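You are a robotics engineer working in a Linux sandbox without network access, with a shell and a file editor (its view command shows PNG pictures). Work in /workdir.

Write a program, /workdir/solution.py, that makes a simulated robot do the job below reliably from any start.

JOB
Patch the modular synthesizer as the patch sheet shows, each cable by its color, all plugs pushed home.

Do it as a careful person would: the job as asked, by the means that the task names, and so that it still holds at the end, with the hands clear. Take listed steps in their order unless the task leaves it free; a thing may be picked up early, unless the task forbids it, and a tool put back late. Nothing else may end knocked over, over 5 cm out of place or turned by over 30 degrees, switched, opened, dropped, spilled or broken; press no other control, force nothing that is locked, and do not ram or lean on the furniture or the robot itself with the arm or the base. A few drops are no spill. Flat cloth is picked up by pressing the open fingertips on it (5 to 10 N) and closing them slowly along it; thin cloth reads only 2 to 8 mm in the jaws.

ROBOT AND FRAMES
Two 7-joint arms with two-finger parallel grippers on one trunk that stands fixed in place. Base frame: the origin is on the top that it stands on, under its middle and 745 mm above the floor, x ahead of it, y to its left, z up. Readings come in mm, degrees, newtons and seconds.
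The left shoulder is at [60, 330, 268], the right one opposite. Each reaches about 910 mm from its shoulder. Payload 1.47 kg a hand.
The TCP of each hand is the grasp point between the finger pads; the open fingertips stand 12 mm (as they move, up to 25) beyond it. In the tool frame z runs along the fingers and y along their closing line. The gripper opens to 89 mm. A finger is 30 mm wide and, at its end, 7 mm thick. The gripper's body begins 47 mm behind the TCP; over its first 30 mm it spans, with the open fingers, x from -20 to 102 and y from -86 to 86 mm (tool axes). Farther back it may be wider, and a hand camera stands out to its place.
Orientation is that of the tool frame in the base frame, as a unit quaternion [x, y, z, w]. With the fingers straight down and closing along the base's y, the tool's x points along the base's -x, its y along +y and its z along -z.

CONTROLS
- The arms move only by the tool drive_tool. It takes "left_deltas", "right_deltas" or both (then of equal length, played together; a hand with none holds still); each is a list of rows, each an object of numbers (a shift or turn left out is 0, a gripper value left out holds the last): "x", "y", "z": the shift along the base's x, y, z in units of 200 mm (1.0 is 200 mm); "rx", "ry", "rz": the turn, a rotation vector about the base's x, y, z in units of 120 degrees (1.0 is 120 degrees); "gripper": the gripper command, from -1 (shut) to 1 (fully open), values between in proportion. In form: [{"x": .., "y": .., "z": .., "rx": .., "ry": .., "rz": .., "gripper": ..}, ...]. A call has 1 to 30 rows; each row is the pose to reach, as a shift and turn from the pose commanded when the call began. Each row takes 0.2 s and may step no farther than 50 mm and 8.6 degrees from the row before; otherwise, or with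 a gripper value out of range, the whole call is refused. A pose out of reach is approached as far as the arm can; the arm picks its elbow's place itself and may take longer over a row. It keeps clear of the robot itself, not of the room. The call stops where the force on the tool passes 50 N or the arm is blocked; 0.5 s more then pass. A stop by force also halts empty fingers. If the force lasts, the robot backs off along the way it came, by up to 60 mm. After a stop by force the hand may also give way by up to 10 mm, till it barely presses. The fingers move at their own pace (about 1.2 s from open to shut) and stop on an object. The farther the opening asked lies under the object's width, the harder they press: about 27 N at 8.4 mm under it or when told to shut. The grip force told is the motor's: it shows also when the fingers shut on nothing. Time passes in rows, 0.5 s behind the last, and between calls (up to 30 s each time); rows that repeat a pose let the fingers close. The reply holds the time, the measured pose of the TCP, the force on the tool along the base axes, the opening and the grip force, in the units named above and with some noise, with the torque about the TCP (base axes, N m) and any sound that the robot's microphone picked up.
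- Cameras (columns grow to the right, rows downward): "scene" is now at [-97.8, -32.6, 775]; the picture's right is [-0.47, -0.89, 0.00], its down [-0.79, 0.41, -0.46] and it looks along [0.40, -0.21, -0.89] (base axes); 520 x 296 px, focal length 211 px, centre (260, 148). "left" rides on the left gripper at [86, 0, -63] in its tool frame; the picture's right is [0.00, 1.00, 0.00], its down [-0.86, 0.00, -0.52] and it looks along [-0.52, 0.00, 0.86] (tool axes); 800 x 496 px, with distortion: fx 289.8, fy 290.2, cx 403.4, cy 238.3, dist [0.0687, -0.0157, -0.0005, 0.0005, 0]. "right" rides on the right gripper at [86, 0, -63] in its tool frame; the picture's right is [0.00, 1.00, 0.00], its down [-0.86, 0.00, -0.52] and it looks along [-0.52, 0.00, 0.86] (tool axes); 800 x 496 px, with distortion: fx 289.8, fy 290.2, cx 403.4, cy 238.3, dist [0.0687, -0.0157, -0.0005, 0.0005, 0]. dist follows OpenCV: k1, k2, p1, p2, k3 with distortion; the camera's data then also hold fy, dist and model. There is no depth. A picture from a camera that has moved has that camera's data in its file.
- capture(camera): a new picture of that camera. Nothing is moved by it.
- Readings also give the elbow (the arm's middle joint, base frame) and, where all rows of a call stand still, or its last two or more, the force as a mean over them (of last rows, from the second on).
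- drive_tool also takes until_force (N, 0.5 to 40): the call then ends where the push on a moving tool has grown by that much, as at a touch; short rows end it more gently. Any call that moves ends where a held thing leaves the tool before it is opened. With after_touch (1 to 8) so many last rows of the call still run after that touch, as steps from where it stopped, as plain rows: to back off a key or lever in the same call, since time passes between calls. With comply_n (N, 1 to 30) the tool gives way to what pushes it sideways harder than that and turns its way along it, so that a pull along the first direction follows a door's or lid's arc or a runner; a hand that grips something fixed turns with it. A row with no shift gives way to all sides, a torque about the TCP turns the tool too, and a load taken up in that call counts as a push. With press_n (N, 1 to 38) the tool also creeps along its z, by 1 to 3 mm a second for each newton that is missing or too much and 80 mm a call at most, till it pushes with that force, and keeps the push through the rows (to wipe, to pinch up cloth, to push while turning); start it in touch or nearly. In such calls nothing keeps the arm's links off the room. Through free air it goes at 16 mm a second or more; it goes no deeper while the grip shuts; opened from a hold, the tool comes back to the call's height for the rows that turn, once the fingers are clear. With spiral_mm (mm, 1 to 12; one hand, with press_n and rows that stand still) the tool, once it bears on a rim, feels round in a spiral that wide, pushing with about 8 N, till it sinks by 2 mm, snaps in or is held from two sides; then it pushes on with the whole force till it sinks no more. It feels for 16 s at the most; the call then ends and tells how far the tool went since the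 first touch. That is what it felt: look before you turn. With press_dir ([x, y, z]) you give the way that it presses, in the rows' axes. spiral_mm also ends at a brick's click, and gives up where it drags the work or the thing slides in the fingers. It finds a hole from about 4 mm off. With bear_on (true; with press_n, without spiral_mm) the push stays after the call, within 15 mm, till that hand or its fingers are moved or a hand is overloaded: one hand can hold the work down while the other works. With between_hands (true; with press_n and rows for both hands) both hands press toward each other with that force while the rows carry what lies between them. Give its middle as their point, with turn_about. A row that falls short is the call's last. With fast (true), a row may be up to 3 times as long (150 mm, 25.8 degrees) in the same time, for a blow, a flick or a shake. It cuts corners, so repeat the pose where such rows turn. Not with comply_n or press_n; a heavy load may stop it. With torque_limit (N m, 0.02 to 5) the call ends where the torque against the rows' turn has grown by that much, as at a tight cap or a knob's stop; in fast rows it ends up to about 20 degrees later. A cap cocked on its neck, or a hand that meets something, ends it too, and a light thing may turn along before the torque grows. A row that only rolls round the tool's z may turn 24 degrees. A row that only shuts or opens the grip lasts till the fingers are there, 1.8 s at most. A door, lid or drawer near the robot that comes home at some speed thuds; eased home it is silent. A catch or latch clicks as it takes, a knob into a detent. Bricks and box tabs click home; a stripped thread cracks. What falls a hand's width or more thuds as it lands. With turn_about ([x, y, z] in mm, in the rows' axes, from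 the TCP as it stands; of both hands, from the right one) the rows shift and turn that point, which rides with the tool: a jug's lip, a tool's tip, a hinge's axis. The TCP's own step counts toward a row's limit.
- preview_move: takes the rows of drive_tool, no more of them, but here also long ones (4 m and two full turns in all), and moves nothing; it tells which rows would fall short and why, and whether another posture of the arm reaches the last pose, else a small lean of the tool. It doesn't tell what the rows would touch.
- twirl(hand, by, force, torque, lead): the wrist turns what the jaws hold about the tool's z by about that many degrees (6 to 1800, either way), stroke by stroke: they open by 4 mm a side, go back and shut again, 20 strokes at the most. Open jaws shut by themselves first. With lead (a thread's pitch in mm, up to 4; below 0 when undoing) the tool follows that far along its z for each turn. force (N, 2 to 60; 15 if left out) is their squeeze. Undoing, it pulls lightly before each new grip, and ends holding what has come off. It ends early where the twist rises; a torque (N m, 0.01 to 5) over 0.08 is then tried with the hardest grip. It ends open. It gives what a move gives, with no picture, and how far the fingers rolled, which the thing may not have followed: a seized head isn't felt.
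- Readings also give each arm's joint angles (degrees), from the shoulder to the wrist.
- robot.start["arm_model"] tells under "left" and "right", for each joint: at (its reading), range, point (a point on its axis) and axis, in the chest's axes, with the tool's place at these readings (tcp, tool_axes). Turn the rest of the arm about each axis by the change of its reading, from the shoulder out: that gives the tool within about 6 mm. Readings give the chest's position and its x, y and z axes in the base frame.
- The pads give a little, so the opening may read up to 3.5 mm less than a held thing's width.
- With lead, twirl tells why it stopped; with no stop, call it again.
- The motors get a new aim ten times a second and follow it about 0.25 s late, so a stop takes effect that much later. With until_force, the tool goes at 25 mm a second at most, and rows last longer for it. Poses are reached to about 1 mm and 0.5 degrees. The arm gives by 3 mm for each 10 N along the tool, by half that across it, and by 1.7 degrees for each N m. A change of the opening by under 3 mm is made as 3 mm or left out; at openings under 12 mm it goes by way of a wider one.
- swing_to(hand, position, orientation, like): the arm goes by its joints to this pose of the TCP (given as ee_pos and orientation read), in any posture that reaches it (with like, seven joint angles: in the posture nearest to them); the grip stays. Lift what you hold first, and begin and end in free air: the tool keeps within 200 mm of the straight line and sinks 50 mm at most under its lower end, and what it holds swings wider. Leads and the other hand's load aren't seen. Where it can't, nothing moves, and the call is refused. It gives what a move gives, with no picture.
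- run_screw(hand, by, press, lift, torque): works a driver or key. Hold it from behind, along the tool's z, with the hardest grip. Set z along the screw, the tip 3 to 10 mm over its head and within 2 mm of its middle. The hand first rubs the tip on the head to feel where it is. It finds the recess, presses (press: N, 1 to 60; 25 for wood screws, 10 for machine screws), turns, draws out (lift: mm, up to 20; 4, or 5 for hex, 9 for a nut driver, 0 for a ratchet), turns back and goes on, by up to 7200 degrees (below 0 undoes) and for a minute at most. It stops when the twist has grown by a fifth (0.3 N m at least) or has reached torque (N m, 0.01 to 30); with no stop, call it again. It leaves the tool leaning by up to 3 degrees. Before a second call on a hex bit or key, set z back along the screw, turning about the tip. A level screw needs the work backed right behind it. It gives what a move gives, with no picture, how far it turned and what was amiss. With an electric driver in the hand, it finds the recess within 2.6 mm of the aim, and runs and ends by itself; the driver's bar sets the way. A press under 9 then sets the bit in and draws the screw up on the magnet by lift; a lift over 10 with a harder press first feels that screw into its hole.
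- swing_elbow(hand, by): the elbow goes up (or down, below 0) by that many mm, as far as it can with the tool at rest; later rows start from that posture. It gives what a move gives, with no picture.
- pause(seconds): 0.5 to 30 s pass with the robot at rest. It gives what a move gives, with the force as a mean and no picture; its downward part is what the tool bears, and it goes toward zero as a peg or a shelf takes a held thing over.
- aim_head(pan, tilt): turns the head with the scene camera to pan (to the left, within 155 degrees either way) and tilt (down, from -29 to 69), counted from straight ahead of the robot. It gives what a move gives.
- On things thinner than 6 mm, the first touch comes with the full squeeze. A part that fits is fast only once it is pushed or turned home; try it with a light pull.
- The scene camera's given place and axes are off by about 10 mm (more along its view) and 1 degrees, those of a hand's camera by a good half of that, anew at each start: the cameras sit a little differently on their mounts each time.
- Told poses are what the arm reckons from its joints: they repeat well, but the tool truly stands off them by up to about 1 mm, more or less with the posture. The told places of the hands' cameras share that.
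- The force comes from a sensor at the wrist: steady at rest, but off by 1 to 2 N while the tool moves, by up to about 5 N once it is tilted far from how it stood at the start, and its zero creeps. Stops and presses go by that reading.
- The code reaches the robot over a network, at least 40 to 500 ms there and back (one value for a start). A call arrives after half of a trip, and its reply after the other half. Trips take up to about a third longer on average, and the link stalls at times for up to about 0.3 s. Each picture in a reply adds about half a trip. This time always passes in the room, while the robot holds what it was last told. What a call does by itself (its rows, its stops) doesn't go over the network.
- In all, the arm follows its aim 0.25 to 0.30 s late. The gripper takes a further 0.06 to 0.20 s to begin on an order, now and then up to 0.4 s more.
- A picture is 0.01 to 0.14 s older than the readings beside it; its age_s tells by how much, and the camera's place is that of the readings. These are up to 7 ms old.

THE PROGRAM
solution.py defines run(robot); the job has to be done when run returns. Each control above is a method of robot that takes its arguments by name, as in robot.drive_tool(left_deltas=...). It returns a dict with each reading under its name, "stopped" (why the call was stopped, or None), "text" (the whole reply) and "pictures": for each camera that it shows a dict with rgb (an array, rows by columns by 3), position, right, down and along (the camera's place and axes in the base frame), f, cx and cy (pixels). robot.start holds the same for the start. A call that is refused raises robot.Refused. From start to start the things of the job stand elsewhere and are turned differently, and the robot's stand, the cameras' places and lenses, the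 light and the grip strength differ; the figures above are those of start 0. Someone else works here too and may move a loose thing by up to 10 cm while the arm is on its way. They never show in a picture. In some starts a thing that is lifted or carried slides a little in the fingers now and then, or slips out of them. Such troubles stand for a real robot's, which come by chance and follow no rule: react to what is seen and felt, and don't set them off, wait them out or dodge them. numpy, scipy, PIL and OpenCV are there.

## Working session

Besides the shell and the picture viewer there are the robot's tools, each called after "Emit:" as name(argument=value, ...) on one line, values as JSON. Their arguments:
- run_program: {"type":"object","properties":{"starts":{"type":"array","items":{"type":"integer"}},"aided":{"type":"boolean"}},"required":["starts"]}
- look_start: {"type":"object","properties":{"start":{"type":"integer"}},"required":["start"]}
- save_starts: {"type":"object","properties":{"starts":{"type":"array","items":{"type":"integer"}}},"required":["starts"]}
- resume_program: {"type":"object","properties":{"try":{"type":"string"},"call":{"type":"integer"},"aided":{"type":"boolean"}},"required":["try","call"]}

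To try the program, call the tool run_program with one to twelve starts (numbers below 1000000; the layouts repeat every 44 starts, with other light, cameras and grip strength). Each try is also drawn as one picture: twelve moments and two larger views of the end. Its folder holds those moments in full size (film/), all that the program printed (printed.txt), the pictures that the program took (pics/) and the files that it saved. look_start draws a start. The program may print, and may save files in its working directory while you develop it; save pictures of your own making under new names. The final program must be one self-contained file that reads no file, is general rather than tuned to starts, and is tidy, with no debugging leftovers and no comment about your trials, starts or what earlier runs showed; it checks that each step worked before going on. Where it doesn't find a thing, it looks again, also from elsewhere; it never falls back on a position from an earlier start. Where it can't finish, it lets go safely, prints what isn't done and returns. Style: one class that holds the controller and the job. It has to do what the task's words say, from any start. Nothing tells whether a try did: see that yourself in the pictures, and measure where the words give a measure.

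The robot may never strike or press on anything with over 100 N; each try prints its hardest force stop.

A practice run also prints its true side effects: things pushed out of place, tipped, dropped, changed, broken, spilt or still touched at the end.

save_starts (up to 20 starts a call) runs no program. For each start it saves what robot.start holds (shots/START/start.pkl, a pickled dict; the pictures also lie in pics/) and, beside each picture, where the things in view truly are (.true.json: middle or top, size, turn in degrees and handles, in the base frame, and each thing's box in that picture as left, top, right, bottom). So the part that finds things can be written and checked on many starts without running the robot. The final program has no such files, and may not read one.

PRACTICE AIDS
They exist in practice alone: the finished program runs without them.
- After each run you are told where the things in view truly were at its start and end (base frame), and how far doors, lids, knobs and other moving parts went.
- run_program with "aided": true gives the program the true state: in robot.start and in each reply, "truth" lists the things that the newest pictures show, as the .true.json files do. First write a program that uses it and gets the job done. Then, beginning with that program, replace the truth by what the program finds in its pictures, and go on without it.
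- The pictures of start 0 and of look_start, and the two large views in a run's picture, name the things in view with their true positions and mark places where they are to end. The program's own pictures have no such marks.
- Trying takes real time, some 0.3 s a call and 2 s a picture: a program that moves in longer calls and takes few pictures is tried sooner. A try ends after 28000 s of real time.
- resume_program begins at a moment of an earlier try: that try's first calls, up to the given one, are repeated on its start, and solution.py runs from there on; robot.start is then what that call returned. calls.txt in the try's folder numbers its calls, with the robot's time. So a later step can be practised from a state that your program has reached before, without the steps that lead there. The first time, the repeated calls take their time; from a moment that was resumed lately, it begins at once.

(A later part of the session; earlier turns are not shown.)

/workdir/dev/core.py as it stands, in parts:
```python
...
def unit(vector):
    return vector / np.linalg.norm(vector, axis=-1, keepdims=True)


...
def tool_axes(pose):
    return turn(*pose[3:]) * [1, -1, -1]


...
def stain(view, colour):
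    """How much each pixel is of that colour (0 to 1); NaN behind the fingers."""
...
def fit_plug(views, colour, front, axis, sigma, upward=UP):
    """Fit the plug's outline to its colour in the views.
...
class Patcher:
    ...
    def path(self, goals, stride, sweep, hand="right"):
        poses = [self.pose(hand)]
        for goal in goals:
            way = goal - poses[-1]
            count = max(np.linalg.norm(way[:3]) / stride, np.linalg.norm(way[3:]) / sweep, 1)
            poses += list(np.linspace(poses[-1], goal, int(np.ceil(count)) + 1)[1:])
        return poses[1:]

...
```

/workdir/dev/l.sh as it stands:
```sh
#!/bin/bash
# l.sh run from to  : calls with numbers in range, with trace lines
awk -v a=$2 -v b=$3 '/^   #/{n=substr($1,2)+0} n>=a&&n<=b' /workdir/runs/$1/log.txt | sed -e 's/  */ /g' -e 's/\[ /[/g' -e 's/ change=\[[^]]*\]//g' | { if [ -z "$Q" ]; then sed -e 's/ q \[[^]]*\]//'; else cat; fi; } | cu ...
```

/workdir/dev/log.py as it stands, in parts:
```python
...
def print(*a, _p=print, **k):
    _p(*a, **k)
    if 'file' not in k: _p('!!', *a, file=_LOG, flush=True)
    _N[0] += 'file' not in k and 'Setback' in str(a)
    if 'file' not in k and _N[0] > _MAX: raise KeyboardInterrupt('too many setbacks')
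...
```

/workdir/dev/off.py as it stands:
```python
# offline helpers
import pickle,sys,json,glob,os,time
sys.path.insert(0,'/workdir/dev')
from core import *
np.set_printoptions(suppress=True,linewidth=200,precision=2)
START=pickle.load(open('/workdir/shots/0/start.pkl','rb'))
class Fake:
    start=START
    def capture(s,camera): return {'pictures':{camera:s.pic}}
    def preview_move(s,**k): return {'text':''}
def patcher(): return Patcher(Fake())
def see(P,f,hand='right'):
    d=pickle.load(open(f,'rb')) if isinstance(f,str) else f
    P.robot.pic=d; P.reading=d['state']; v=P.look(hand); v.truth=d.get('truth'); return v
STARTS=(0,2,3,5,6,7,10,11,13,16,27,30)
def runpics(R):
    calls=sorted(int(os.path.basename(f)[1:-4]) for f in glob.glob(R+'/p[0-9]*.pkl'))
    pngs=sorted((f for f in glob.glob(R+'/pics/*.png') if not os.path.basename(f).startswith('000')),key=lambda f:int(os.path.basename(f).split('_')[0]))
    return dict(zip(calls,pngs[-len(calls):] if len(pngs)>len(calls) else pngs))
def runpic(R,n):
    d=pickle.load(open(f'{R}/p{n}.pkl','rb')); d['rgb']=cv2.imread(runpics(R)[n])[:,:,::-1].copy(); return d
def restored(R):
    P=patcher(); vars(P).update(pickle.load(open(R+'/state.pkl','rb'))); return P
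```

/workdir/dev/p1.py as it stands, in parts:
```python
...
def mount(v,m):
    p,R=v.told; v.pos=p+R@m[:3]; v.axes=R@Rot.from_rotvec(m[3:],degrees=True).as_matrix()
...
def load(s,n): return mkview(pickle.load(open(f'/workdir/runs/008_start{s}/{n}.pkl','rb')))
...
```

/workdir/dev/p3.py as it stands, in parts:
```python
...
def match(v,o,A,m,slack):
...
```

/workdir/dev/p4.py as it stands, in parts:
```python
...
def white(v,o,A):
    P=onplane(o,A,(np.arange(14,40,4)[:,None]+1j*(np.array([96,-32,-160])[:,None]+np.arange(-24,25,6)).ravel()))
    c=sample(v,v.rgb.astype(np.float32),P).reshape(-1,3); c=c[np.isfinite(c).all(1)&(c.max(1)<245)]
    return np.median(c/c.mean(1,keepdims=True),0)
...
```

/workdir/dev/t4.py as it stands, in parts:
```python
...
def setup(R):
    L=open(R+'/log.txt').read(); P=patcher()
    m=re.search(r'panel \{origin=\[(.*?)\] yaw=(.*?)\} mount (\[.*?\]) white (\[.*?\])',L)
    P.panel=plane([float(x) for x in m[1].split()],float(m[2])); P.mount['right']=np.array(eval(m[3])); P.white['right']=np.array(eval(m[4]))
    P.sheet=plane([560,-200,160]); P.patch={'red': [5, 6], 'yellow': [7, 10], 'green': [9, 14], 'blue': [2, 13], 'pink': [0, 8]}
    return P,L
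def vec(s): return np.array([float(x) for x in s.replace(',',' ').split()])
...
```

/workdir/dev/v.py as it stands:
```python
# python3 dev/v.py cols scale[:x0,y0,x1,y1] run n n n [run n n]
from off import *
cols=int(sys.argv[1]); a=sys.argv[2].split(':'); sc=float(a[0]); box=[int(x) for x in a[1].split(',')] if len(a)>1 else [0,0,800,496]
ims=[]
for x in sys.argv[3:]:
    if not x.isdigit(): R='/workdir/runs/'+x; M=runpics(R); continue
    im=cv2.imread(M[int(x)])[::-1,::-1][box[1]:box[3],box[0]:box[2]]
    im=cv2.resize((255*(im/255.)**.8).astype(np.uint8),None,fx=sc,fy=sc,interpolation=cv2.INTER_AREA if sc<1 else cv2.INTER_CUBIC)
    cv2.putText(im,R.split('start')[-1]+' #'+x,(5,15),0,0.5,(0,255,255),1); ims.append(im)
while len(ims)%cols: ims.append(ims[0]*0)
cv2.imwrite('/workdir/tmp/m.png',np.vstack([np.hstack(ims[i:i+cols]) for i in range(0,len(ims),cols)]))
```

```bash
cd /workdir && cat dev/st.py && cat dev/log.py && dev/l.sh 020_start11 325 390
```

```text
# python3 dev/st.py run... : per set_pin: true tilt, offsets, depth at touch, spiral time and sink, wiggle
import re,sys,ast,numpy as np,glob
np.set_printoptions(suppress=True,precision=1)
for R in sys.argv[1:]:
  for D in sorted(glob.glob(f'/workdir/runs/{R}*')):
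    L=open(D+'/log.txt').read().split('\n'); print('==',D.split('/')[-1])
    vec=lambda s:np.array([float(x) for x in re.findall(r'-?\d+\.?\d*',s)])
    g='';calls=None;tr=None
    for i,l in enumerate(L):
        if l.startswith('> take'): g=l[l.rfind('(')+1:][:2]
        if l.startswith('> draw_out'): g='dr'
        if l.startswith('< see_held'):
            fr=vec(re.search(r'front=\[(.*?)\]',l)[1]); q=float(re.search(r'quality=(-?[\d.]+)',l)[1]); c=re.search(r'colour=(\w+)',l)[1]; tr=None; ln=l[l.find('raw lean')+9:]
            if L[i+1].startswith('  truth'):
                T=[t for t in ast.literal_eval(L[i+1][8:]) if np.linalg.norm(np.array(t[0])-fr)<25]; tr=T[0][2]-{'30':0,'40':10,'48':18,'dr':0}[g] if T else None
        if l.startswith('> set_pin'): v=vec(l); j=int(v[0]); seat=v[1:4]; calls=[]
        m=re.match(r'   #(\d+) t(\d+) r\d+ \[(.*?)\] \[.*?\] F \[(.*?)\]',l)
        if m and calls is not None: calls.append((int(m[1]),int(m[2]),vec(m[3]),vec(m[4]),l))
        if l.startswith('< set_pin'):
            n=3 if 'spiral' in calls[min(2,len(calls)-1)][4] else 2
            w=[k[3][1].item() for k in calls[n:n+2]]
            print(f'#{calls[0][0]} {c[:3]} {j} {g} q{q:.1f} T{tr} L{ln}',' | '.join(f"{k[2]-seat} {k[1]-p[1]}s" for p,k in list(zip(calls,calls[1:n]))[-1:]),f'w{w[1]-w[0]:.1f}' if len(w)==2 else '',l[10:].replace('True','')); calls=None
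        if l.startswith('< is_seated') and L[i+1].startswith('  truth'):
            f=vec(re.search(r'front=\[(.*?)\]',L[i-1])[1]); T=[t for t in ast.literal_eval(L[i+1][8:]) if np.linalg.norm(np.array(t[0])-f)<22]
            if T and (T[0][0][2]!=65 or abs(f[2]-55)>0.8): print('     seat',f[2],re.search(r'quality=(-?[\d.]{3,4})',L[i-1])[1],T[0][0][2],l[12:])


import pickle as _pk, traceback as _tb, time as _time
np.set_printoptions(suppress=True, linewidth=220, precision=1)
_LOG = open('log.txt', 'w')
def _log(*a): print(*a, file=_LOG, flush=True)
def _short(v):
    if isinstance(v, SimpleNamespace):
        return '{' + ' '.join(f'{k}={_short(x)}' for k, x in vars(v).items() if k in ('colour', 'front', 'axis', 'quality', 'views', 'change', 'origin', 'yaw', 'tip', 'way', 'floor', 'jack', 'cost')) + '}'
    if isinstance(v, np.ndarray): return str(np.round(v, 3).tolist()) if v.shape == (3,) and abs(np.linalg.norm(v) - 1) < 1e-3 else str(v)
    if isinstance(v, (list, tuple)): return '(' + ', '.join(map(_short, v)) + ')'
    if isinstance(v, complex): return f'{v:.1f}'
    if isinstance(v, float): return f'{v:.2f}'
    return str(v)
class _Robot:
    def __init__(s, r): s.r = r; s.Refused = r.Refused; s.start = r.start; s.n = 0; s.pics = 0; s.last = r.start; s.truth = None
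    def __getattr__(s, name):
        def call(**k):
            rep = getattr(s.r, name)(**k); s.n += 1
            if name == 'capture':
                s.pics += 1; s.truth = rep.get('truth')
                _log(f'   #{s.n} PIC {s.pics} {k["camera"]}')
                _pk.dump(dict({a: b for a, b in rep['pictures'][k['camera']].items() if a != 'rgb'}, truth=s.truth, state={a: b for a, b in s.last.items() if a not in ('pictures', 'arm_model', 'truth')}), open(f'p{s.n}.pkl', 'wb'))
            elif name == 'preview_move':
                if 'short' in rep['text']: _log(f'   #{s.n} preview', rep['text'][29:130])
            else:
                s.last = rep
                if rep['time_s'] > _TMAX: raise KeyboardInterrupt('time')
                h = 'left' if 'left_deltas' in k else 'right'
                e = Rotation.from_matrix(Rotation.from_quat(rep[h + '_orientation']).as_matrix() * [1, -1, -1]).as_euler('ZYX', degrees=True)
                _log(f'   #{s.n} t{rep["time_s"]:.0f} {h[0]}{len(k.get(h+"_deltas",[]))}', np.array(rep[h + '_ee_pos']), e, 'F', np.array(rep[h + '_contact_force']), 'o', rep[h + '_opening'], 'q', np.round(rep[h + '_joint angles']).astype(int).tolist(), {a: b for a, b in k.items() if 'deltas' not in a} or '', (rep['stopped'] or '').replace('stopped in row', 'STOP').replace('(right hand): ', '')[:110], rep.get('heard') or '')
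            return rep
        return call
def _traced(name):
    f = getattr(Patcher, name)
    def g(s, *a, **k):
        if name in _ENTER: _log('>', name, _short([x for x in a if not hasattr(x, 'rgb') and not (isinstance(x, list) and x and hasattr(x[0], 'rgb')) and not (isinstance(x, np.ndarray) and x.dtype == complex)]))
        if name == 'see_held': _Q[1] = []
        r = f(s, *a, **k)
        if name == 'track_panel':
            if r: _log('!! panel moved', _short(s.panel))
            return r
        if name != 'see_held' and (r is not None or name not in _ENTER): _log('<', name, '' if name == 'overview' else (len(r), int((abs(r) < 7).sum())) if name == 'cover' else _short(r))
        if name == 'calibrate': _log('  panel', _short(s.panel), 'mount', np.round(s.mount['right'], 2).tolist(), 'white', s.white['right'].round(2).tolist())
        if name == 'overview': _log('  seen', {c: int(y) for c, y in s.last_seen.items()})
        if name == 'take': _log('  held', _short(s.held))
        if name == 'see_held': _log('< see_held', _short(SimpleNamespace(colour=s.held.colour, front=s.pose()[:3] + tool_axes(s.pose()) @ s.held.front, axis=tool_axes(s.pose()) @ s.held.axis, quality=_Q[0])), 'raw lean ' + ','.join('%.0f' % x for x in _Q[1]) + ' y %.1f' % s.off_centre[-1])
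        if name in ('pick_out', 'see_held', 'is_seated') and s.robot.truth:
            c = a[1] if name == 'pick_out' else s.held.colour if s.held else s.plugged.get(a[0])
            _log('  truth', [(t['centre'], t['yaw'], t['tilt']) for t in s.robot.truth if t['name'] == f'{c} synth plug'])
        return r
    setattr(Patcher, name, g)
_ENTER = ('advance', 'set_pin', 'take', 'lay_out', 'carry', 'plug_in', 'release', 'push_home', 'rake', 'draw_out', 'put_down', 'take_cable', 'note_empty', 'move_aside')
for _n in _ENTER + ('calibrate', 'overview', 'pick_out', 'plan_station', 'see_held', 'aim', 'is_seated', 'cover', 'track_panel'):
    if hasattr(Patcher, _n): _traced(_n)
_fp = fit_plug
def fit_plug(views, colour, front, axis, sigma, **k):
    r = _fp(views, colour, front, axis, sigma, **k)
    if len(views) == 1 and sigma[-1] != 0.5: _log('  fit', _short(r))
    _Q[0] = r.quality
    return r
_Q = [0, []]; _pl = see_pin
def see_pin(*a):
    r = _pl(*a); _Q[1].append(r[1])
    return r
def print(*a, _p=print, **k):
    _p(*a, **k)
    if 'file' not in k: _p('!!', *a, file=_LOG, flush=True)
    _N[0] += 'file' not in k and 'Setback' in str(a)
    if 'file' not in k and _N[0] > _MAX: raise KeyboardInterrupt('too many setbacks')
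_N = [0]; _MAX = 5; _TMAX = 1900
def run(robot):
    p = Patcher(_Robot(robot))
    try: p.run()
    except KeyboardInterrupt as e: _log('ABORT', e)
    except Exception:
        _log(_tb.format_exc()); raise
    finally:
        _pk.dump({k: v for k, v in vars(p).items() if k in ('mount', 'white', 'panel', 'sheet', 'patch', 'plugged')}, open('state.pkl', 'wb'))
 #325 t653 r22 [354. -432.8 235.3] [2.6 2.2 -0.1] F [0.2 -0.1 0.6] o 9.6 
 #326 t656 r7 [344.3 -384.7 164.9] [2.6 18.3 0.1] F [0.4 -0.1 0.6] o 9.6 
> plug_in (7)
 #327 t658 r5 [280.6 -368.1 154. ] [2.6 18.2 0.1] F [0.2 -0.3 0.4] o 9.6 
 #328 PIC 66 right
 #329 t659 r1 [281.8 -379.4 143.8] [2.5 11.8 0. ] F [0.2 -0.3 0.8] o 9.6 
 #330 PIC 67 right
 #331 t661 r2 [282.8 -396.4 133.8] [2.9 24. -0.1] F [-0.1 -0.5 0.5] o 9.6 
 #332 PIC 68 right
 #333 t662 r1 [281.2 -388.7 122.4] [2.6 29.8 -0. ] F [0.3 -0.3 0.8] o 9.6 
 #334 PIC 69 right
< see_held {colour=yellow front=[261.3 -389.6 97.7] axis=[0.151, 0.007, -0.989] quality=0.5314845} raw lean 8,0 y -1.5
 truth [([259.0, -390.0, 101.0], -81.0, 1), ([263.0, -486.0, 70.0], 84.0, 1)]
< aim [259.4 -388.3 54.8]
< cover (0, 0)
> set_pin (7, [282.8 -388.4 76.3 2.6 38.5 0. ], 0)
 #335 t665 r4 [283.2 -389.1 95.8] [2.7 38.9 0.1] F [0.1 -0.7 6.2] o 9.6 
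 #336 t667 r20 [284. -389.1 95.9] [2.8 38.5 0.2] F [0.6 0. 1.8] o 9.6 {'until_force': 5.0} STOP 3 the force on the tool changed by as much as was asked; the commanded pose now lies on the row's line, 
 #337 t680 r3 [292.5 -387.8 82.6] [2.8 43.4 0.7] F [0.8 -0.5 1.5] o 9.1 {'press_n': 7, 'press_dir': [0, 0, -1], 'spiral_mm': 3.5} STOP 3 the force on the tool passed its limit at 50 N (the readings ar
 #338 t681 r1 [292.3 -386.2 82.3] [2.8 43.5 0.7] F [0.3 -0.6 0.7] o 9.1 
 #339 t682 r1 [292.6 -389.4 82.6] [2.8 43.4 0.7] F [0.5 -0.4 0.6] o 9.1 
 #340 t683 r1 [292.5 -387.8 82.6] [2.8 43.4 0.6] F [0.5 -0.3 0.9] o 9.1 
< set_pin False
 #341 t685 r3 [292.4 -388. 107.6] [2.8 43.4 0.7] F [0.6 -0.4 0.8] o 9.1 
 #342 t686 r4 [282.2 -369.1 145.1] [2.4 18. 0. ] F [0.3 -0.3 0.7] o 9.1 
 #343 PIC 70 right
 #344 t688 r1 [281.7 -378.7 135.9] [2.7 12.1 0.2] F [0.3 -0.2 0.7] o 9.1 
 #345 PIC 71 right
 #346 t690 r2 [283.3 -396.7 124.4] [3.1 23.8 0.1] F [0.5 -0.1 0.5] o 9.1 
 #347 PIC 72 right
 #348 t691 r1 [283.7 -388.5 114.4] [2.3 30. -0.3] F [0.6 -0.4 0.8] o 9.1 
 #349 PIC 73 right
< see_held {colour=yellow front=[263.7 -389.5 89.7] axis=[0.147, 0.001, -0.989] quality=0.41331238} raw lean 0 y 2.5
 truth [([257.0, -390.0, 96.0], -80.0, 36), ([263.0, -486.0, 70.0], 85.0, 1)]
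< aim [259.7 -388.1 54.8]
< cover (61, 0)
> set_pin (7, [283.2 -388.2 76.3 2.6 38.5 0. ], -3)
 #350 t694 r3 [279.2 -388.5 93.6] [2.8 38.7 0.1] F [0.7 -0.5 1.2] o 9.1 
 #351 t696 r18 [280.1 -388.4 85.1] [3. 39. 0.3] F [0.4 -0.1 1.3] o 9.1 {'until_force': 5.0} STOP 10 the force on the tool changed by as much as was asked; the commanded pose now lies on the row's line
 #352 t698 r1 [280.3 -386.3 85.4] [2.7 38.5 -0.3] F [0.4 -0.8 0.7] o 9.1 
 #353 t699 r1 [279.5 -390. 85.4] [2.7 38.5 -0.3] F [0.6 -0.5 0.6] o 9.1 
 #354 t700 r1 [279.6 -388.2 85.4] [2.7 38.5 -0.3] F [0.3 -0.8 0.7] o 9.1 
< set_pin False
 #355 t701 r3 [279.3 -388.4 110.1] [2.7 38.5 -0.3] F [0.3 -0.4 0.8] o 9.1 
 #356 t703 r3 [282.3 -369.4 145.5] [2.9 17.9 0.5] F [0.3 -0.5 0.5] o 9.1 
 #357 PIC 74 right
 #358 t704 r1 [282.6 -377.9 134.8] [2.6 12. -0.3] F [0.5 -0.4 0.5] o 9.1 
 #359 PIC 75 right
 #360 t706 r2 [282.8 -396.9 125.1] [2.3 24.2 -0.1] F [0.7 -0.4 0.6] o 9.1 
 #361 PIC 76 right
 #362 t707 r1 [283.1 -388.3 113.7] [2.9 29.5 0.2] F [0.5 -0.2 0.8] o 9.1 
 #363 PIC 77 right
< see_held {colour=yellow front=[263.4 -389.2 88.9] axis=[0.155, 0.01, -0.988] quality=0.45120183} raw lean 0 y 2.5
 truth [([257.0, -390.0, 96.0], -80.0, 37), ([263.0, -486.0, 71.0], 85.0, 1)]
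< aim [258.9 -388.2 54.8]
< cover (101, 0)
> set_pin (7, [282.4 -388.2 76.3 2.6 38.5 0. ], 3)
 #364 t710 r3 [285.2 -388.8 94.3] [2.2 38.8 -0.2] F [0.5 -0.7 0.8] o 9.1 
 #365 t713 r19 [285.6 -388. 83.5] [2.8 38.8 0. ] F [0.5 -0.4 0.8] o 9.1 {'until_force': 5.0} STOP 13 the force on the tool changed by as much as was asked; the commanded pose now lies on the row's lin
 #366 t714 r1 [285.7 -386.2 83.6] [2.8 38.8 0. ] F [0.2 -0.2 0.7] o 9.1 
 #367 t715 r1 [285.5 -390. 83.5] [2.8 38.8 0. ] F [0.6 -0.3 0.6] o 9.1 
 #368 t716 r1 [284.9 -387.9 83.5] [2.8 38.8 0. ] F [0.5 -0.5 0.7] o 9.1 
< set_pin False
 #369 t718 r3 [285.2 -387.9 108.5] [2.8 38.8 0. ] F [0.1 -0.7 0.4] o 9.1 
 #370 t720 r3 [282. -369. 145.3] [2.5 17.9 0.2] F [0.3 -0.3 1. ] o 9.1 
 #371 PIC 78 right
 #372 t721 r1 [282. -378.6 135.7] [2.9 11.9 -0. ] F [0. 0.1 0.9] o 9.1 
 #373 PIC 79 right
 #374 t723 r2 [283.3 -396.7 124.2] [2.4 23.8 -0.1] F [0.3 -0.2 0.5] o 9.1 
 #375 PIC 80 right
 #376 t724 r1 [282.1 -388.9 114.3] [2.7 30. 0. ] F [0.2 -0.4 0.7] o 9.1 
 #377 PIC 81 right
< see_held {colour=yellow front=[261.7 -389.9 92.5] axis=[0.147, 0.007, -0.989] quality=0.44231653} raw lean 0 y 2.5
 truth [([256.0, -390.0, 97.0], -81.0, 43), ([263.0, -486.0, 71.0], 86.0, 1)]
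< aim [257.2 -388.7 54.8]
< cover (111, 0)
> set_pin (7, [280.6 -388.6 73.4 2.6 38.5 0. ], 0)
 #378 t727 r3 [280.6 -388.6 91.9] [2.9 38.7 0.3] F [0.7 -0.4 0.9] o 9.1 
 #379 t730 r19 [280.6 -388.3 82.9] [2.8 38.7 0.1] F [0. -0.3 1.4] o 9.1 {'until_force': 5.0} STOP 10 the force on the tool changed by as much as was asked; the commanded pose now lies on the row's lin
 #380 t734 r3 [280.8 -385.4 82.8] [2.7 38.5 -0. ] F [0.5 -0.6 0.9] o 9.1 {'press_n': 7, 'press_dir': [0, 0, -1], 'spiral_mm': 3.5} STOP 3 the force on the tool passed its limit at 50 N (the readings a
 #381 t735 r1 [281.4 -383.7 83.1] [2.7 38.5 -0. ] F [0.3 -0.4 0.9] o 9.1 
 #382 t736 r1 [281.4 -387.6 83.1] [2.7 38.5 -0. ] F [0.2 -0.2 0.8] o 9.1 
 #383 t738 r1 [281.4 -385.8 82.9] [2.7 38.5 -0. ] F [0. -0.1 1.3] o 9.1 
< set_pin False
 #384 t739 r3 [281.1 -385.8 107.8] [2.7 38.5 -0. ] F [0.1 -0.1 0.9] o 9.1 
!! Setback: the pin doesn't find FILTER OUT.
> release ()
 #385 t749 r22 [274.3 -524.6 230.5] [-97.9 0.1 -0.1] F [0.1 0.1 0.4] o 9.6 {'until_force': 7} 
 #386 t760 r19 [268.1 -630.6 64. ] [-149. -60. 0.3] F [0.7 -0.1 0.8] o 9.6 {'until_force': 7} 
> put_down ()
 #387 t761 r8 [268.1 -630.2 53.7] [-149. -60. 0.3] F [0.7 -0.4 1.2] o 9.6 {'until_force': 3.0} STOP 4 the force on the tool changed by as much as was asked; the commanded pose now lies on the row's li
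 #388 t762 r1 [268.4 -630. 54.9] [-149. -60. 0.3] F [0.7 0.1 1.1] o 9.6 
 #389 t764 r1 [268.3 -630.1 55.7] [-149. -60. 0.3] F [0.8 0.1 1.1] o 19.2 
 #390 t765 r4 [287.3 -618.8 97.9] [-149. -59.8 0.4] F [0.5 0. 0.9] o 19.2 
```

```bash
cd /workdir && python3 dev/v.py 2 3:280,120,520,360 020_start11 328 330 332 334 && echo ok
```

```text
ok
```

View /workdir/tmp/m.png

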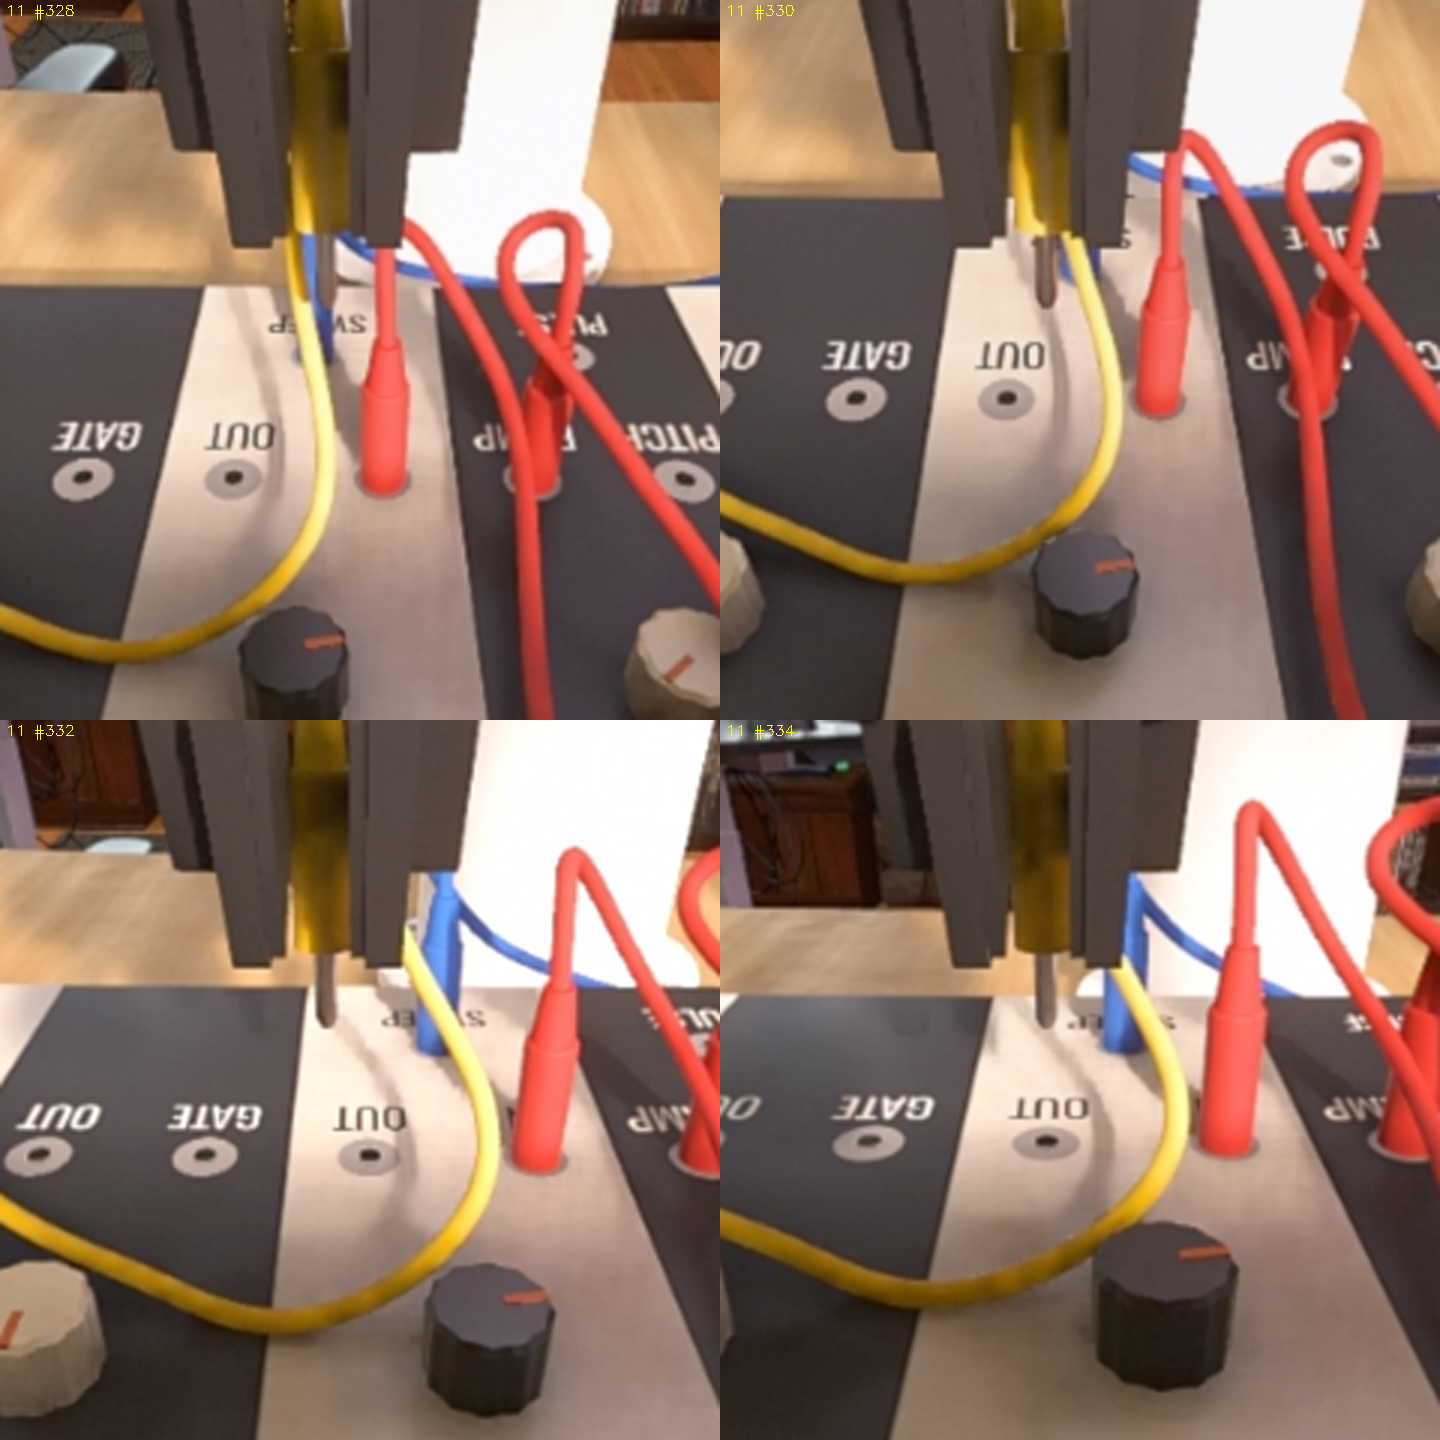

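```bash
cd /workdir && cat dev/t7.py; echo ------; cat dev/t12.py; echo -----; cat dev/t4.py | head -60; ls runs | tail -30; nproc
```

```text
# collect in-hand pictures with truth -> tmp/held4.pkl (runs with four views)
from t4 import *
import ast
out=[]
for R in sorted(glob.glob('/workdir/runs/01[8-9]_*')+glob.glob('/workdir/runs/02*')):
    if not os.path.exists(R+'/log.txt'): continue
    try: P,L=setup(R)
    except Exception: continue
    L=L.split('\n'); M=runpics(R); pics=[]
    for i,l in enumerate(L):
        m=re.match(r'   #(\d+) PIC',l)
        if m: pics.append(int(m[1]))
        if l.startswith('> take'): g=l[l.rfind('(')+1:][:2]
        if l.startswith('> draw_out'): g='dr'
        if l.startswith('< see_held') and L[i+1].startswith('  truth'):
            fr=vec(re.search(r'front=\[(.*?)\]',l)[1]); ax=vec(re.search(r'axis=\[(.*?)\]',l)[1]); c=re.search(r'colour=(\w+)',l)[1]
            raw,total=map(float,re.search(r'raw lean (\S+) total (\S+)',l).groups())
            T=[t for t in ast.literal_eval(L[i+1][8:]) if np.linalg.norm(np.array(t[0])-fr)<25]
            if not T: continue
            ds=[]
            for n in pics[-4:]:
                d=pickle.load(open(f'{R}/p{n}.pkl','rb')); d['rgb']=cv2.imread(M[n])[:,:,::-1].copy(); ds.append(d)
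            v=see(P,ds[-1]); pose=P.pose(); A=tool_axes(pose); a=A@turn(0,-total)@(unit(ax)@A)
            fr=fr+19*(a-unit(ax)); fr=pose[:3]+A@((fr-pose[:3])@A*[1,0,1])
            p=fit_plug([v],c,fr,a,[5,2,0.3,1,0.5],upward=A[:,0])
            fr0,a0=fr,a
            if p.quality>0.35: fr=pose[:3]+A@((p.front-pose[:3])@A*[1,0,1])
            out.append(dict(R=R[-11:].strip('/'),n=pics[-1],g=g,colour=c,front=fr,axis=a,q=p.quality,raw=raw,lean=T[0][2]-{'30':0,'40':10,'48':18,'dr':0}[g],ds=ds,mount=P.mount['right'],white=P.white['right']))
pickle.dump(out,open('/workdir/tmp/held4.pkl','wb')); print(len(out))
------
from off import *
import itertools
H=pickle.load(open('/workdir/tmp/held4.pkl','rb')); P=patcher(); R=[]
for h in H:
    P.mount['right']=h['mount']; P.white['right']=h['white']; vs=[see(P,d) for d in h['ds']]
    P.note_held(h['colour'],h['front'],h['axis']); a0=P.held.axis.copy()
    try: P.see_held(vs)
    except RuntimeError as e: print(e,h['R'],h['n'])
    R.append((h['lean'],np.degrees(np.arcsin(P.held.axis[0])-np.arcsin(a0[0])),P.off_centre[-1],h['R']))
for tl,g in itertools.groupby(sorted(R),key=lambda r:r[0]): print(tl,' '.join(f'{r[1]:.0f}' for r in g))
for n,g in itertools.groupby(R,key=lambda r:r[3]): print(n,' '.join(f'{r[2]:.1f}' for r in g))
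from t4 import *
R='/workdir/runs/018_start6'; P,L=setup(R); ds=[runpic(R,n) for n in (643,645,647,649)]; vs=[see(P,d) for d in ds]
held=[vec(x) for x in re.findall(r'=\[(.*?)\]',re.findall(r'  held .*green.*',L)[1])]; P.held=SimpleNamespace(colour='green',front=held[0],axis=held[1])
print(held,[(t['centre'],t['tilt']) for t in ds[-1]['truth'] if t['name']=='green synth plug']); P.see_held(vs); print(P.held)
-----
from off import *
import re
def setup(R):
    L=open(R+'/log.txt').read(); P=patcher()
    m=re.search(r'panel \{origin=\[(.*?)\] yaw=(.*?)\} mount (\[.*?\]) white (\[.*?\])',L)
    P.panel=plane([float(x) for x in m[1].split()],float(m[2])); P.mount['right']=np.array(eval(m[3])); P.white['right']=np.array(eval(m[4]))
    P.sheet=plane([560,-200,160]); P.patch={'red': [5, 6], 'yellow': [7, 10], 'green': [9, 14], 'blue': [2, 13], 'pink': [0, 8]}
    return P,L
def vec(s): return np.array([float(x) for x in s.replace(',',' ').split()])
def lays(R):
    P,L=setup(R)
    for m in re.finditer(r'> lay_out .*?tip=(\S+) way=(\S+) floor=(\S+) jack=(\d+).*?< pick_out \((.*?)\)\n',L,re.S):
        tip,way,floor,jack=complex(m[1]),complex(m[2]),float(m[3]),int(m[4])
        span=((JACKS[jack]-tip)/way).imag; side=np.sign(span); out=[]
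        for p in re.finditer(r'colour=(\w+) front=\[(.*?)\] axis=\[(.*?)\]',m[5]):
            f,a=vec(p[2]),vec(p[3]); d=(in_plane(P.panel,f-13*a)-tip)/way
            out.append(f'{p[1]} along {d.real:.0f} aside {d.imag*side:.0f} twist {side*wrap(bearing(-a)-P.panel.yaw-np.angle(way,True)):.0f} z {f[2]-13*a[2]-5-floor:.1f}')
        print(R[-7:],tip,int(way.real),floor,jack,'span',span,out)
if __name__=='__main__':
  for r in (0,2,3,5): lays(f'/workdir/runs/015_start{r}')
  for r in (0,3,5):
    R=f'/workdir/runs/015_start{r}'; P,L=setup(R); M=runpics(R); bad=[]; low=[]
    for n in sorted(M):
        if n<225 or n>560: continue
        d=runpic(R,n); v=see(P,d); lay=P.sight_panel(v)
        if lay and len(lay.found)>=4 and lay.score>=9:
            s=in_plane(P.panel,on_plane(lay.frame,lay.shift))
            if abs(s)>4: bad.append((n,int(s.real),int(s.imag),len(lay.found),round(lay.score)))
        if d['state']['right_opening']>80 and n>280:
            for j,c in ((2,'blue'),(13,'blue'),(5,'red'),(6,'red')):
                b=on_plane(P.panel,JACKS[j])+np.arange(10,26,2)[None,:,None]*UP
                sh=sample(v,stain(v,c),b).mean()
                if sh<0.5: low.append((n,j,round(float(sh),1)))
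    print(r,'jumps',bad,'\n low',low)
008_start5
008_start6
008_start7
009_start0
010_start0
011_start0
012_start0
013_start0
014_start0
015_start0
015_start2
015_start3
015_start5
016_start0
016_start2
016_start3
016_start5
017_start12
017_start14
017_start8
017_start9
018_start1
018_start4
018_start6
018_start7
019_start7
020_start10
020_start11
020_start13
020_start15
2
```

```bash
cd /workdir/dev && cat off.py && cat > t13.py <<'EOF'
# collect in-hand sightings (first per grasp) with the held estimate from the take -> tmp/held5.pkl
from t4 import *
import ast
out=[]
for R in sorted(glob.glob('/workdir/runs/018_*')+glob.glob('/workdir/runs/02*')):
    if not os.path.exists(R+'/log.txt'): continue
    try: P,L=setup(R)
    except Exception: continue
    L=L.split('\n'); M=runpics(R); pics=[]; held=None; k=0
    for i,l in enumerate(L):
        m=re.match(r'   #(\d+) PIC',l)
        if m: pics.append(int(m[1]))
        if l.startswith('> take'): g=l[l.rfind('(')+1:][:2]
        if l.startswith('> draw_out'): g='dr'; held=None
        if l.startswith('  held'): held=[vec(x) for x in re.findall(r'=\[(.*?)\]',l)]; k=0
        if l.startswith('< see_held') and L[i+1].startswith('  truth') and held:
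            fr=vec(re.search(r'front=\[(.*?)\]',l)[1]); c=re.search(r'colour=(\w+)',l)[1]
            T=[t for t in ast.literal_eval(L[i+1][8:]) if np.linalg.norm(np.array(t[0])-fr)<25]
            if not T: continue
            ds=[]
            for n in pics[-4:]:
                d=pickle.load(open(f'{R}/p{n}.pkl','rb')); d['rgb']=cv2.imread(M[n])[:,:,::-1].copy(); ds.append(d)
            out.append(dict(R=R.split('/')[-1],n=pics[-1],g=g,k=k,colour=c,held=held,T=T[0],lean=T[0][2]-{'30':0,'40':10,'48':18,'dr':0}[g],ds=ds,mount=P.mount['right'],white=P.white['right'])); k+=1
pickle.dump(out,open('/workdir/tmp/held5.pkl','wb')); print(len(out))
EOF
python3 t13.py; cat > t14.py <<'EOF'
from off import *
H=pickle.load(open('/workdir/tmp/held5.pkl','rb')); P=patcher()
for h in H:
    P.mount['right']=h['mount']; P.white['right']=h['white']; vs=[see(P,d) for d in h['ds']]
    pose=P.pose(); A=tool_axes(pose); f0,a0=pose[:3]+A@h['held'][0],A@unit(h['held'][1])
    err=lambda f:(f-11*a0-np.array(h['T'][0]))@a0
    p=fit_plug(vs[-1:],h['colour'],f0,a0,[5,2,0.3,1,0.5],upward=A[:,0])
    res=[]
    for red in (np.nanmedian,np.nanmean):
        v=SimpleNamespace(**vars(vs[-1])); v.stains={h['colour']:red([stain(x,h['colour']) for x in vs],0).astype(np.float32)}
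        q=fit_plug([v],h['colour'],f0,a0,[5,2,0.3,1,0.5],upward=A[:,0]); res.append(f'{err(q.front):5.1f} q{q.quality:.2f}')
    print(h['R'],h['n'],h['colour'][:3],h['g'],h['k'],f"L{h['lean']:3d} take {err(f0):5.1f} last {err(p.front):5.1f} q{p.quality:.2f} |",' | '.join(res))
EOF
python3 -W ignore t14.py
```

```text
# offline helpers
import pickle,sys,json,glob,os,time
sys.path.insert(0,'/workdir/dev')
from core import *
np.set_printoptions(suppress=True,linewidth=200,precision=2)
START=pickle.load(open('/workdir/shots/0/start.pkl','rb'))
class Fake:
    start=START
    def capture(s,camera): return {'pictures':{camera:s.pic}}
    def preview_move(s,**k): return {'text':''}
def patcher(): return Patcher(Fake())
def see(P,f,hand='right'):
    d=pickle.load(open(f,'rb')) if isinstance(f,str) else f
    P.robot.pic=d; P.reading=d['state']; v=P.look(hand); v.truth=d.get('truth'); return v
STARTS=(0,2,3,5,6,7,10,11,13,16,27,30)
def runpics(R):
    calls=sorted(int(os.path.basename(f)[1:-4]) for f in glob.glob(R+'/p[0-9]*.pkl'))
    pngs=sorted((f for f in glob.glob(R+'/pics/*.png') if not os.path.basename(f).startswith('000')),key=lambda f:int(os.path.basename(f).split('_')[0]))
    return dict(zip(calls,pngs[-len(calls):] if len(pngs)>len(calls) else pngs))
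def runpic(R,n):
    d=pickle.load(open(f'{R}/p{n}.pkl','rb')); d['rgb']=cv2.imread(runpics(R)[n])[:,:,::-1].copy(); return d
def restored(R):
    P=patcher(); vars(P).update(pickle.load(open(R+'/state.pkl','rb'))); return P
101
018_start1 54 blu 30 0 L  1 take   1.9 last  -0.9 q0.88 |  -0.8 q0.88 |  -0.8 q0.87
018_start1 92 blu 30 0 L  0 take   1.2 last  -0.8 q0.91 |  -0.8 q0.89 |  -0.8 q0.90
018_start1 178 red 30 0 L  1 take   2.0 last  -0.7 q0.92 |  -0.7 q0.89 |  -0.7 q0.87
018_start1 215 red 30 0 L  1 take   1.3 last   1.2 q0.77 |   0.8 q0.74 |   0.5 q0.76
018_start1 294 yel 30 0 L  1 take   2.0 last  -0.2 q0.77 |   0.1 q0.73 |   0.0 q0.72
018_start1 331 yel 30 0 L  1 take   1.1 last  -1.1 q0.86 |  -1.0 q0.85 |  -1.1 q0.83
018_start1 414 gre 30 0 L  1 take   2.8 last  -0.3 q0.41 |  -0.2 q0.45 |  -0.2 q0.47
018_start1 452 gre 40 0 L  1 take   0.3 last  -0.7 q0.75 |  -0.7 q0.78 |  -0.8 q0.74
018_start1 565 gre 30 0 L  5 take  -0.7 last  -0.3 q0.72 |  -0.2 q0.81 |  -0.2 q0.79
018_start1 642 pin 30 0 L  1 take   2.0 last   0.7 q0.73 |  -0.3 q0.82 |  -0.2 q0.79
018_start1 679 pin 30 0 L  1 take   1.2 last  -0.4 q0.81 |  -0.3 q0.83 |  -0.4 q0.83
018_start4 54 blu 30 0 L  1 take   0.3 last  -1.8 q0.85 |  -1.7 q0.85 |  -1.6 q0.84
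018_start4 91 blu 30 0 L  1 take  -0.5 last  -1.5 q0.86 |  -1.5 q0.87 |  -1.5 q0.86
018_start4 175 red 30 0 L  1 take   1.0 last  -1.7 q0.78 |  -1.6 q0.79 |  -1.6 q0.79
018_start4 213 red 30 0 L  3 take   0.1 last  -1.0 q0.72 |  -1.0 q0.80 |  -0.9 q0.78
018_start4 301 yel 30 0 L  1 take   0.1 last  -1.9 q0.74 |  -1.2 q0.69 |  -1.3 q0.69
018_start4 339 yel 30 0 L  1 take  -0.3 last  -1.1 q0.80 |  -1.1 q0.80 |  -1.1 q0.80
018_start4 419 gre 30 0 L  4 take   1.6 last   1.6 q0.04 |   1.6 q0.06 |   1.6 q0.07
018_start4 457 gre 48 0 L  0 take  -0.8 last  -1.7 q0.86 |  -1.7 q0.83 |  -1.7 q0.82
018_start4 538 pin 30 0 L  2 take   0.8 last  -1.3 q0.82 |  -1.3 q0.80 |  -1.2 q0.78
018_start4 576 pin 40 0 L  2 take   0.8 last  -1.7 q0.79 |  -1.7 q0.84 |  -1.7 q0.82
018_start6 54 blu 30 0 L  1 take  -0.3 last  -0.4 q0.93 |  -0.3 q0.91 |  -0.3 q0.89
018_start6 92 blu 30 0 L  1 take  -2.6 last  -1.1 q0.93 |  -1.1 q0.89 |  -1.1 q0.88
018_start6 107 blu 30 1 L 20 take  -0.2 last  -2.1 q0.87 |  -2.1 q0.80 |  -2.1 q0.79
018_start6 119 blu 30 2 L 21 take  -1.1 last  -2.7 q0.88 |  -2.7 q0.83 |  -2.7 q0.82
018_start6 260 blu 40 0 L  1 take   1.4 last  -0.4 q0.57 |  -0.4 q0.60 |  -0.0 q0.59
018_start6 350 red 30 0 L  1 take  -1.7 last  -0.7 q0.82 |  -0.7 q0.85 |  -0.6 q0.82
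018_start6 363 red 30 1 L  1 take  -1.6 last   0.1 q0.89 |  -0.2 q0.88 |  -0.2 q0.83
018_start6 400 red 30 0 L  1 take  -2.2 last  -1.0 q0.80 |  -1.0 q0.82 |  -1.0 q0.81
018_start6 491 yel 30 0 L  1 take  -2.5 last  -1.6 q0.60 |  -1.3 q0.59 |  -1.3 q0.59
018_start6 528 yel 30 0 L  1 take  -2.6 last  -0.4 q0.76 |  -0.7 q0.81 |  -0.6 q0.78
018_start6 611 gre 30 0 L  1 take  -2.0 last  -2.2 q0.59 |  -2.2 q0.58 |  -2.2 q0.58
018_start6 726 gre 30 0 L  3 take  -1.6 last  -1.0 q0.49 |  -1.0 q0.54 |  -1.0 q0.54
018_start6 806 pin 30 0 L  1 take  -0.9 last  -0.2 q0.90 |  -0.0 q0.91 |   0.0 q0.89
018_start6 844 pin 30 0 L  1 take   0.4 last  -0.0 q0.78 |   0.0 q0.75 |   0.0 q0.74
018_start7 54 blu 30 0 L  3 take   1.0 last  -0.9 q0.92 |  -0.9 q0.91 |  -0.8 q0.90
018_start7 91 blu 30 0 L  1 take   0.8 last  -1.1 q0.95 |  -1.1 q0.96 |  -1.1 q0.95
018_start7 170 red 30 0 L  3 take   0.3 last  -0.9 q0.88 |  -1.0 q0.86 |  -0.9 q0.85
018_start7 208 red 30 0 L  1 take  -0.7 last  -1.2 q0.88 |  -1.2 q0.88 |  -1.2 q0.87
018_start7 322 yel 30 0 L  3 take   0.1 last  -1.4 q0.88 |  -1.3 q0.90 |  -1.3 q0.89
018_start7 360 yel 40 0 L  1 take  -0.8 last  -0.6 q0.84 |  -0.8 q0.84 |  -0.6 q0.82
018_start7 373 yel 40 1 L  0 take  -1.3 last  -1.4 q0.81 |  -1.5 q0.84 |  -1.5 q0.82
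018_start7 386 yel 40 2 L  1 take  -0.9 last  -0.9 q0.87 |  -0.9 q0.84 |  -0.8 q0.84
018_start7 468 gre 30 0 L  3 take   0.5 last  -1.8 q0.38 |  -1.6 q0.43 |  -1.6 q0.45
018_start7 506 gre 40 0 L  1 take  -1.4 last  -0.9 q0.67 |  -0.9 q0.76 |  -0.9 q0.75
018_start7 591 pin 30 0 L  4 take   0.7 last  -1.0 q0.93 |  -1.0 q0.92 |  -0.8 q0.89
018_start7 629 pin 30 0 L  1 take   0.3 last  -1.1 q0.77 |  -1.1 q0.87 |  -1.1 q0.86
018_start7 642 pin 30 1 L  1 take  -0.5 last  -1.0 q0.84 |  -0.9 q0.86 |  -0.8 q0.85
018_start7 655 pin 30 2 L  1 take  -0.6 last  -1.6 q0.82 |  -1.4 q0.87 |  -1.4 q0.86
018_start7 668 pin 30 3 L  2 take   0.0 last  -0.8 q0.78 |  -0.8 q0.87 |  -0.8 q0.85
018_start7 681 pin 30 4 L  1 take  -0.5 last  -1.4 q0.85 |  -1.2 q0.86 |  -1.2 q0.86
020_start10 54 blu 30 0 L  1 take   0.6 last  -1.4 q0.83 |  -1.5 q0.85 |  -1.4 q0.81
020_start10 91 blu 30 0 L  1 take   0.3 last  -1.6 q0.77 |  -1.2 q0.85 |  -1.2 q0.84
020_start10 169 red 30 0 L  1 take  -0.6 last  -2.0 q0.69 |  -2.0 q0.77 |  -1.8 q0.72
020_start10 183 red 30 1 L  1 take  -0.3 last  -1.0 q0.66 |  -1.0 q0.80 |  -1.0 q0.77
020_start10 220 red 30 0 L  1 take   0.7 last  -1.3 q0.72 |  -1.3 q0.77 |  -1.3 q0.75
020_start10 301 yel 30 0 L  1 take  -0.2 last  -0.2 q0.13 |  -1.1 q0.61 |  -1.1 q0.59
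020_start10 338 yel 30 0 L  1 take   0.1 last  -1.7 q0.74 |  -1.7 q0.74 |  -1.6 q0.70
020_start10 352 yel 30 1 L  1 take   0.7 last  -0.7 q0.81 |  -1.0 q0.82 |  -1.0 q0.81
020_start10 366 yel 30 2 L  1 take   0.4 last  -1.3 q0.77 |  -1.3 q0.83 |  -1.2 q0.81
020_start10 479 pin 30 0 L  1 take   0.2 last  -0.3 q0.48 |  -0.7 q0.58 |  -0.7 q0.54
020_start10 516 pin 30 0 L  1 take  -0.8 last  -0.7 q0.47 |  -0.5 q0.63 |  -0.5 q0.62
020_start10 604 gre 30 0 L  1 take   0.5 last  -0.8 q0.18 |  -0.9 q0.35 |  -0.8 q0.34
020_start10 643 gre 30 0 L  1 take   2.6 last   2.6 q0.19 |  -0.5 q0.51 |  -0.4 q0.50
020_start11 54 blu 30 0 L  1 take  -0.9 last  -1.7 q0.97 |  -1.5 q0.96 |  -1.5 q0.95
020_start11 92 blu 30 0 L  1 take  -0.5 last  -0.7 q0.97 |  -0.6 q0.96 |  -0.6 q0.89
020_start11 172 red 30 0 L  1 take  -0.6 last  -0.9 q0.98 |  -0.8 q0.94 |  -0.7 q0.93
020_start11 210 red 30 0 L  1 take  -2.2 last  -0.7 q0.85 |  -1.1 q0.95 |  -1.1 q0.90
020_start11 295 yel 30 0 L  1 take  -0.5 last  -0.8 q0.83 |  -0.6 q0.82 |  -0.7 q0.81
020_start11 334 yel 30 0 L  1 take  -2.0 last  -5.4 q0.58 |  -2.2 q0.83 |  -2.2 q0.76
020_start11 349 yel 30 1 L 36 take   0.9 last   0.9 q0.43 |  -5.2 q0.63 |  -5.1 q0.60
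020_start11 363 yel 30 2 L 37 take   1.8 last   1.8 q0.41 |   1.8 q0.49 |   1.8 q0.47
020_start11 377 yel 30 3 L 43 take   2.0 last  -5.6 q0.47 |  -5.6 q0.58 |  -5.6 q0.57
020_start11 466 yel 48 0 L  0 take  -2.0 last  -0.8 q0.80 |  -3.9 q0.69 |  -2.1 q0.66
020_start11 627 pin 30 0 L  1 take  -0.6 last  -1.1 q0.90 |  -1.0 q0.91 |  -1.0 q0.86
020_start11 665 pin 30 0 L  1 take  -0.7 last  -3.7 q0.72 |  -1.9 q0.82 |  -1.9 q0.78
020_start11 753 gre 30 0 L  1 take  -0.7 last  -1.5 q0.62 |  -1.5 q0.57 |  -1.5 q0.55
020_start11 791 gre 40 0 L  1 take  -2.5 last  -1.5 q0.90 |  -1.1 q0.94 |  -1.1 q0.91
020_start13 54 blu 30 0 L  2 take  -1.2 last  -0.4 q0.97 |  -0.3 q0.95 |  -0.3 q0.94
020_start13 92 blu 30 0 L  1 take  -0.8 last  -0.5 q0.91 |  -0.4 q0.92 |  -0.4 q0.92
020_start13 173 red 30 0 L  1 take  -0.4 last   0.1 q0.96 |   0.1 q0.95 |   0.2 q0.95
020_start13 211 red 30 0 L  1 take  -2.0 last  -0.3 q0.87 |  -0.1 q0.91 |  -0.0 q0.89
020_start13 297 yel 30 0 L  6 take  -0.9 last   0.1 q0.95 |  -0.0 q0.95 |   0.0 q0.92
020_start13 350 yel 30 0 L  1 take  -1.7 last   0.2 q0.96 |   0.1 q0.96 |   0.1 q0.94
020_start13 388 yel 30 0 L  2 take  -0.7 last  -0.8 q0.90 |  -0.8 q0.93 |  -0.8 q0.92
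020_start13 477 pin 30 0 L  1 take  -0.2 last  -0.2 q0.92 |  -0.2 q0.92 |  -0.2 q0.91
020_start13 516 pin 40 0 L  0 take  -0.1 last  -0.5 q0.95 |  -0.6 q0.94 |  -0.6 q0.93
020_start13 602 gre 30 0 L  2 take  -0.6 last  -1.1 q0.65 |  -1.0 q0.65 |  -1.0 q0.66
020_start13 640 gre 40 0 L  1 take  -1.8 last  -0.2 q0.90 |   0.1 q0.91 |   0.1 q0.87
020_start15 54 blu 30 0 L  2 take  -0.2 last  -1.6 q0.92 |  -1.7 q0.95 |  -1.7 q0.93
020_start15 92 blu 30 0 L  0 take   0.2 last  -1.2 q0.94 |  -1.2 q0.92 |  -1.1 q0.92
020_start15 174 red 30 0 L  1 take   0.1 last  -1.7 q0.91 |  -1.6 q0.92 |  -1.6 q0.86
020_start15 188 red 30 1 L  1 take   0.3 last  -1.4 q0.93 |  -1.4 q0.92 |  -1.3 q0.87
020_start15 226 red 30 0 L  0 take  -0.1 last  -1.5 q0.94 |  -1.4 q0.93 |  -1.3 q0.90
020_start15 306 yel 30 0 L  1 take   0.7 last  -0.8 q0.80 |  -0.8 q0.77 |  -0.8 q0.76
020_start15 344 yel 30 0 L  0 take   1.5 last  -1.2 q0.87 |  -1.1 q0.85 |  -0.8 q0.83
020_start15 358 yel 30 1 L  1 take   1.0 last  -1.6 q0.82 |  -1.9 q0.86 |  -1.9 q0.83
020_start15 435 pin 30 0 L  1 take   0.6 last  -0.2 q0.81 |  -0.4 q0.92 |  -0.4 q0.83
020_start15 588 pin 40 0 L  1 take  -1.3 last  -1.6 q0.91 |  -1.6 q0.91 |  -1.6 q0.90
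020_start15 672 gre 30 0 L  1 take  -0.0 last  -1.9 q0.66 |  -1.9 q0.59 |  -1.9 q0.59
020_start15 709 gre 40 0 L  1 take   0.8 last  -1.5 q0.79 |  -1.5 q0.85 |  -1.5 q0.84
```

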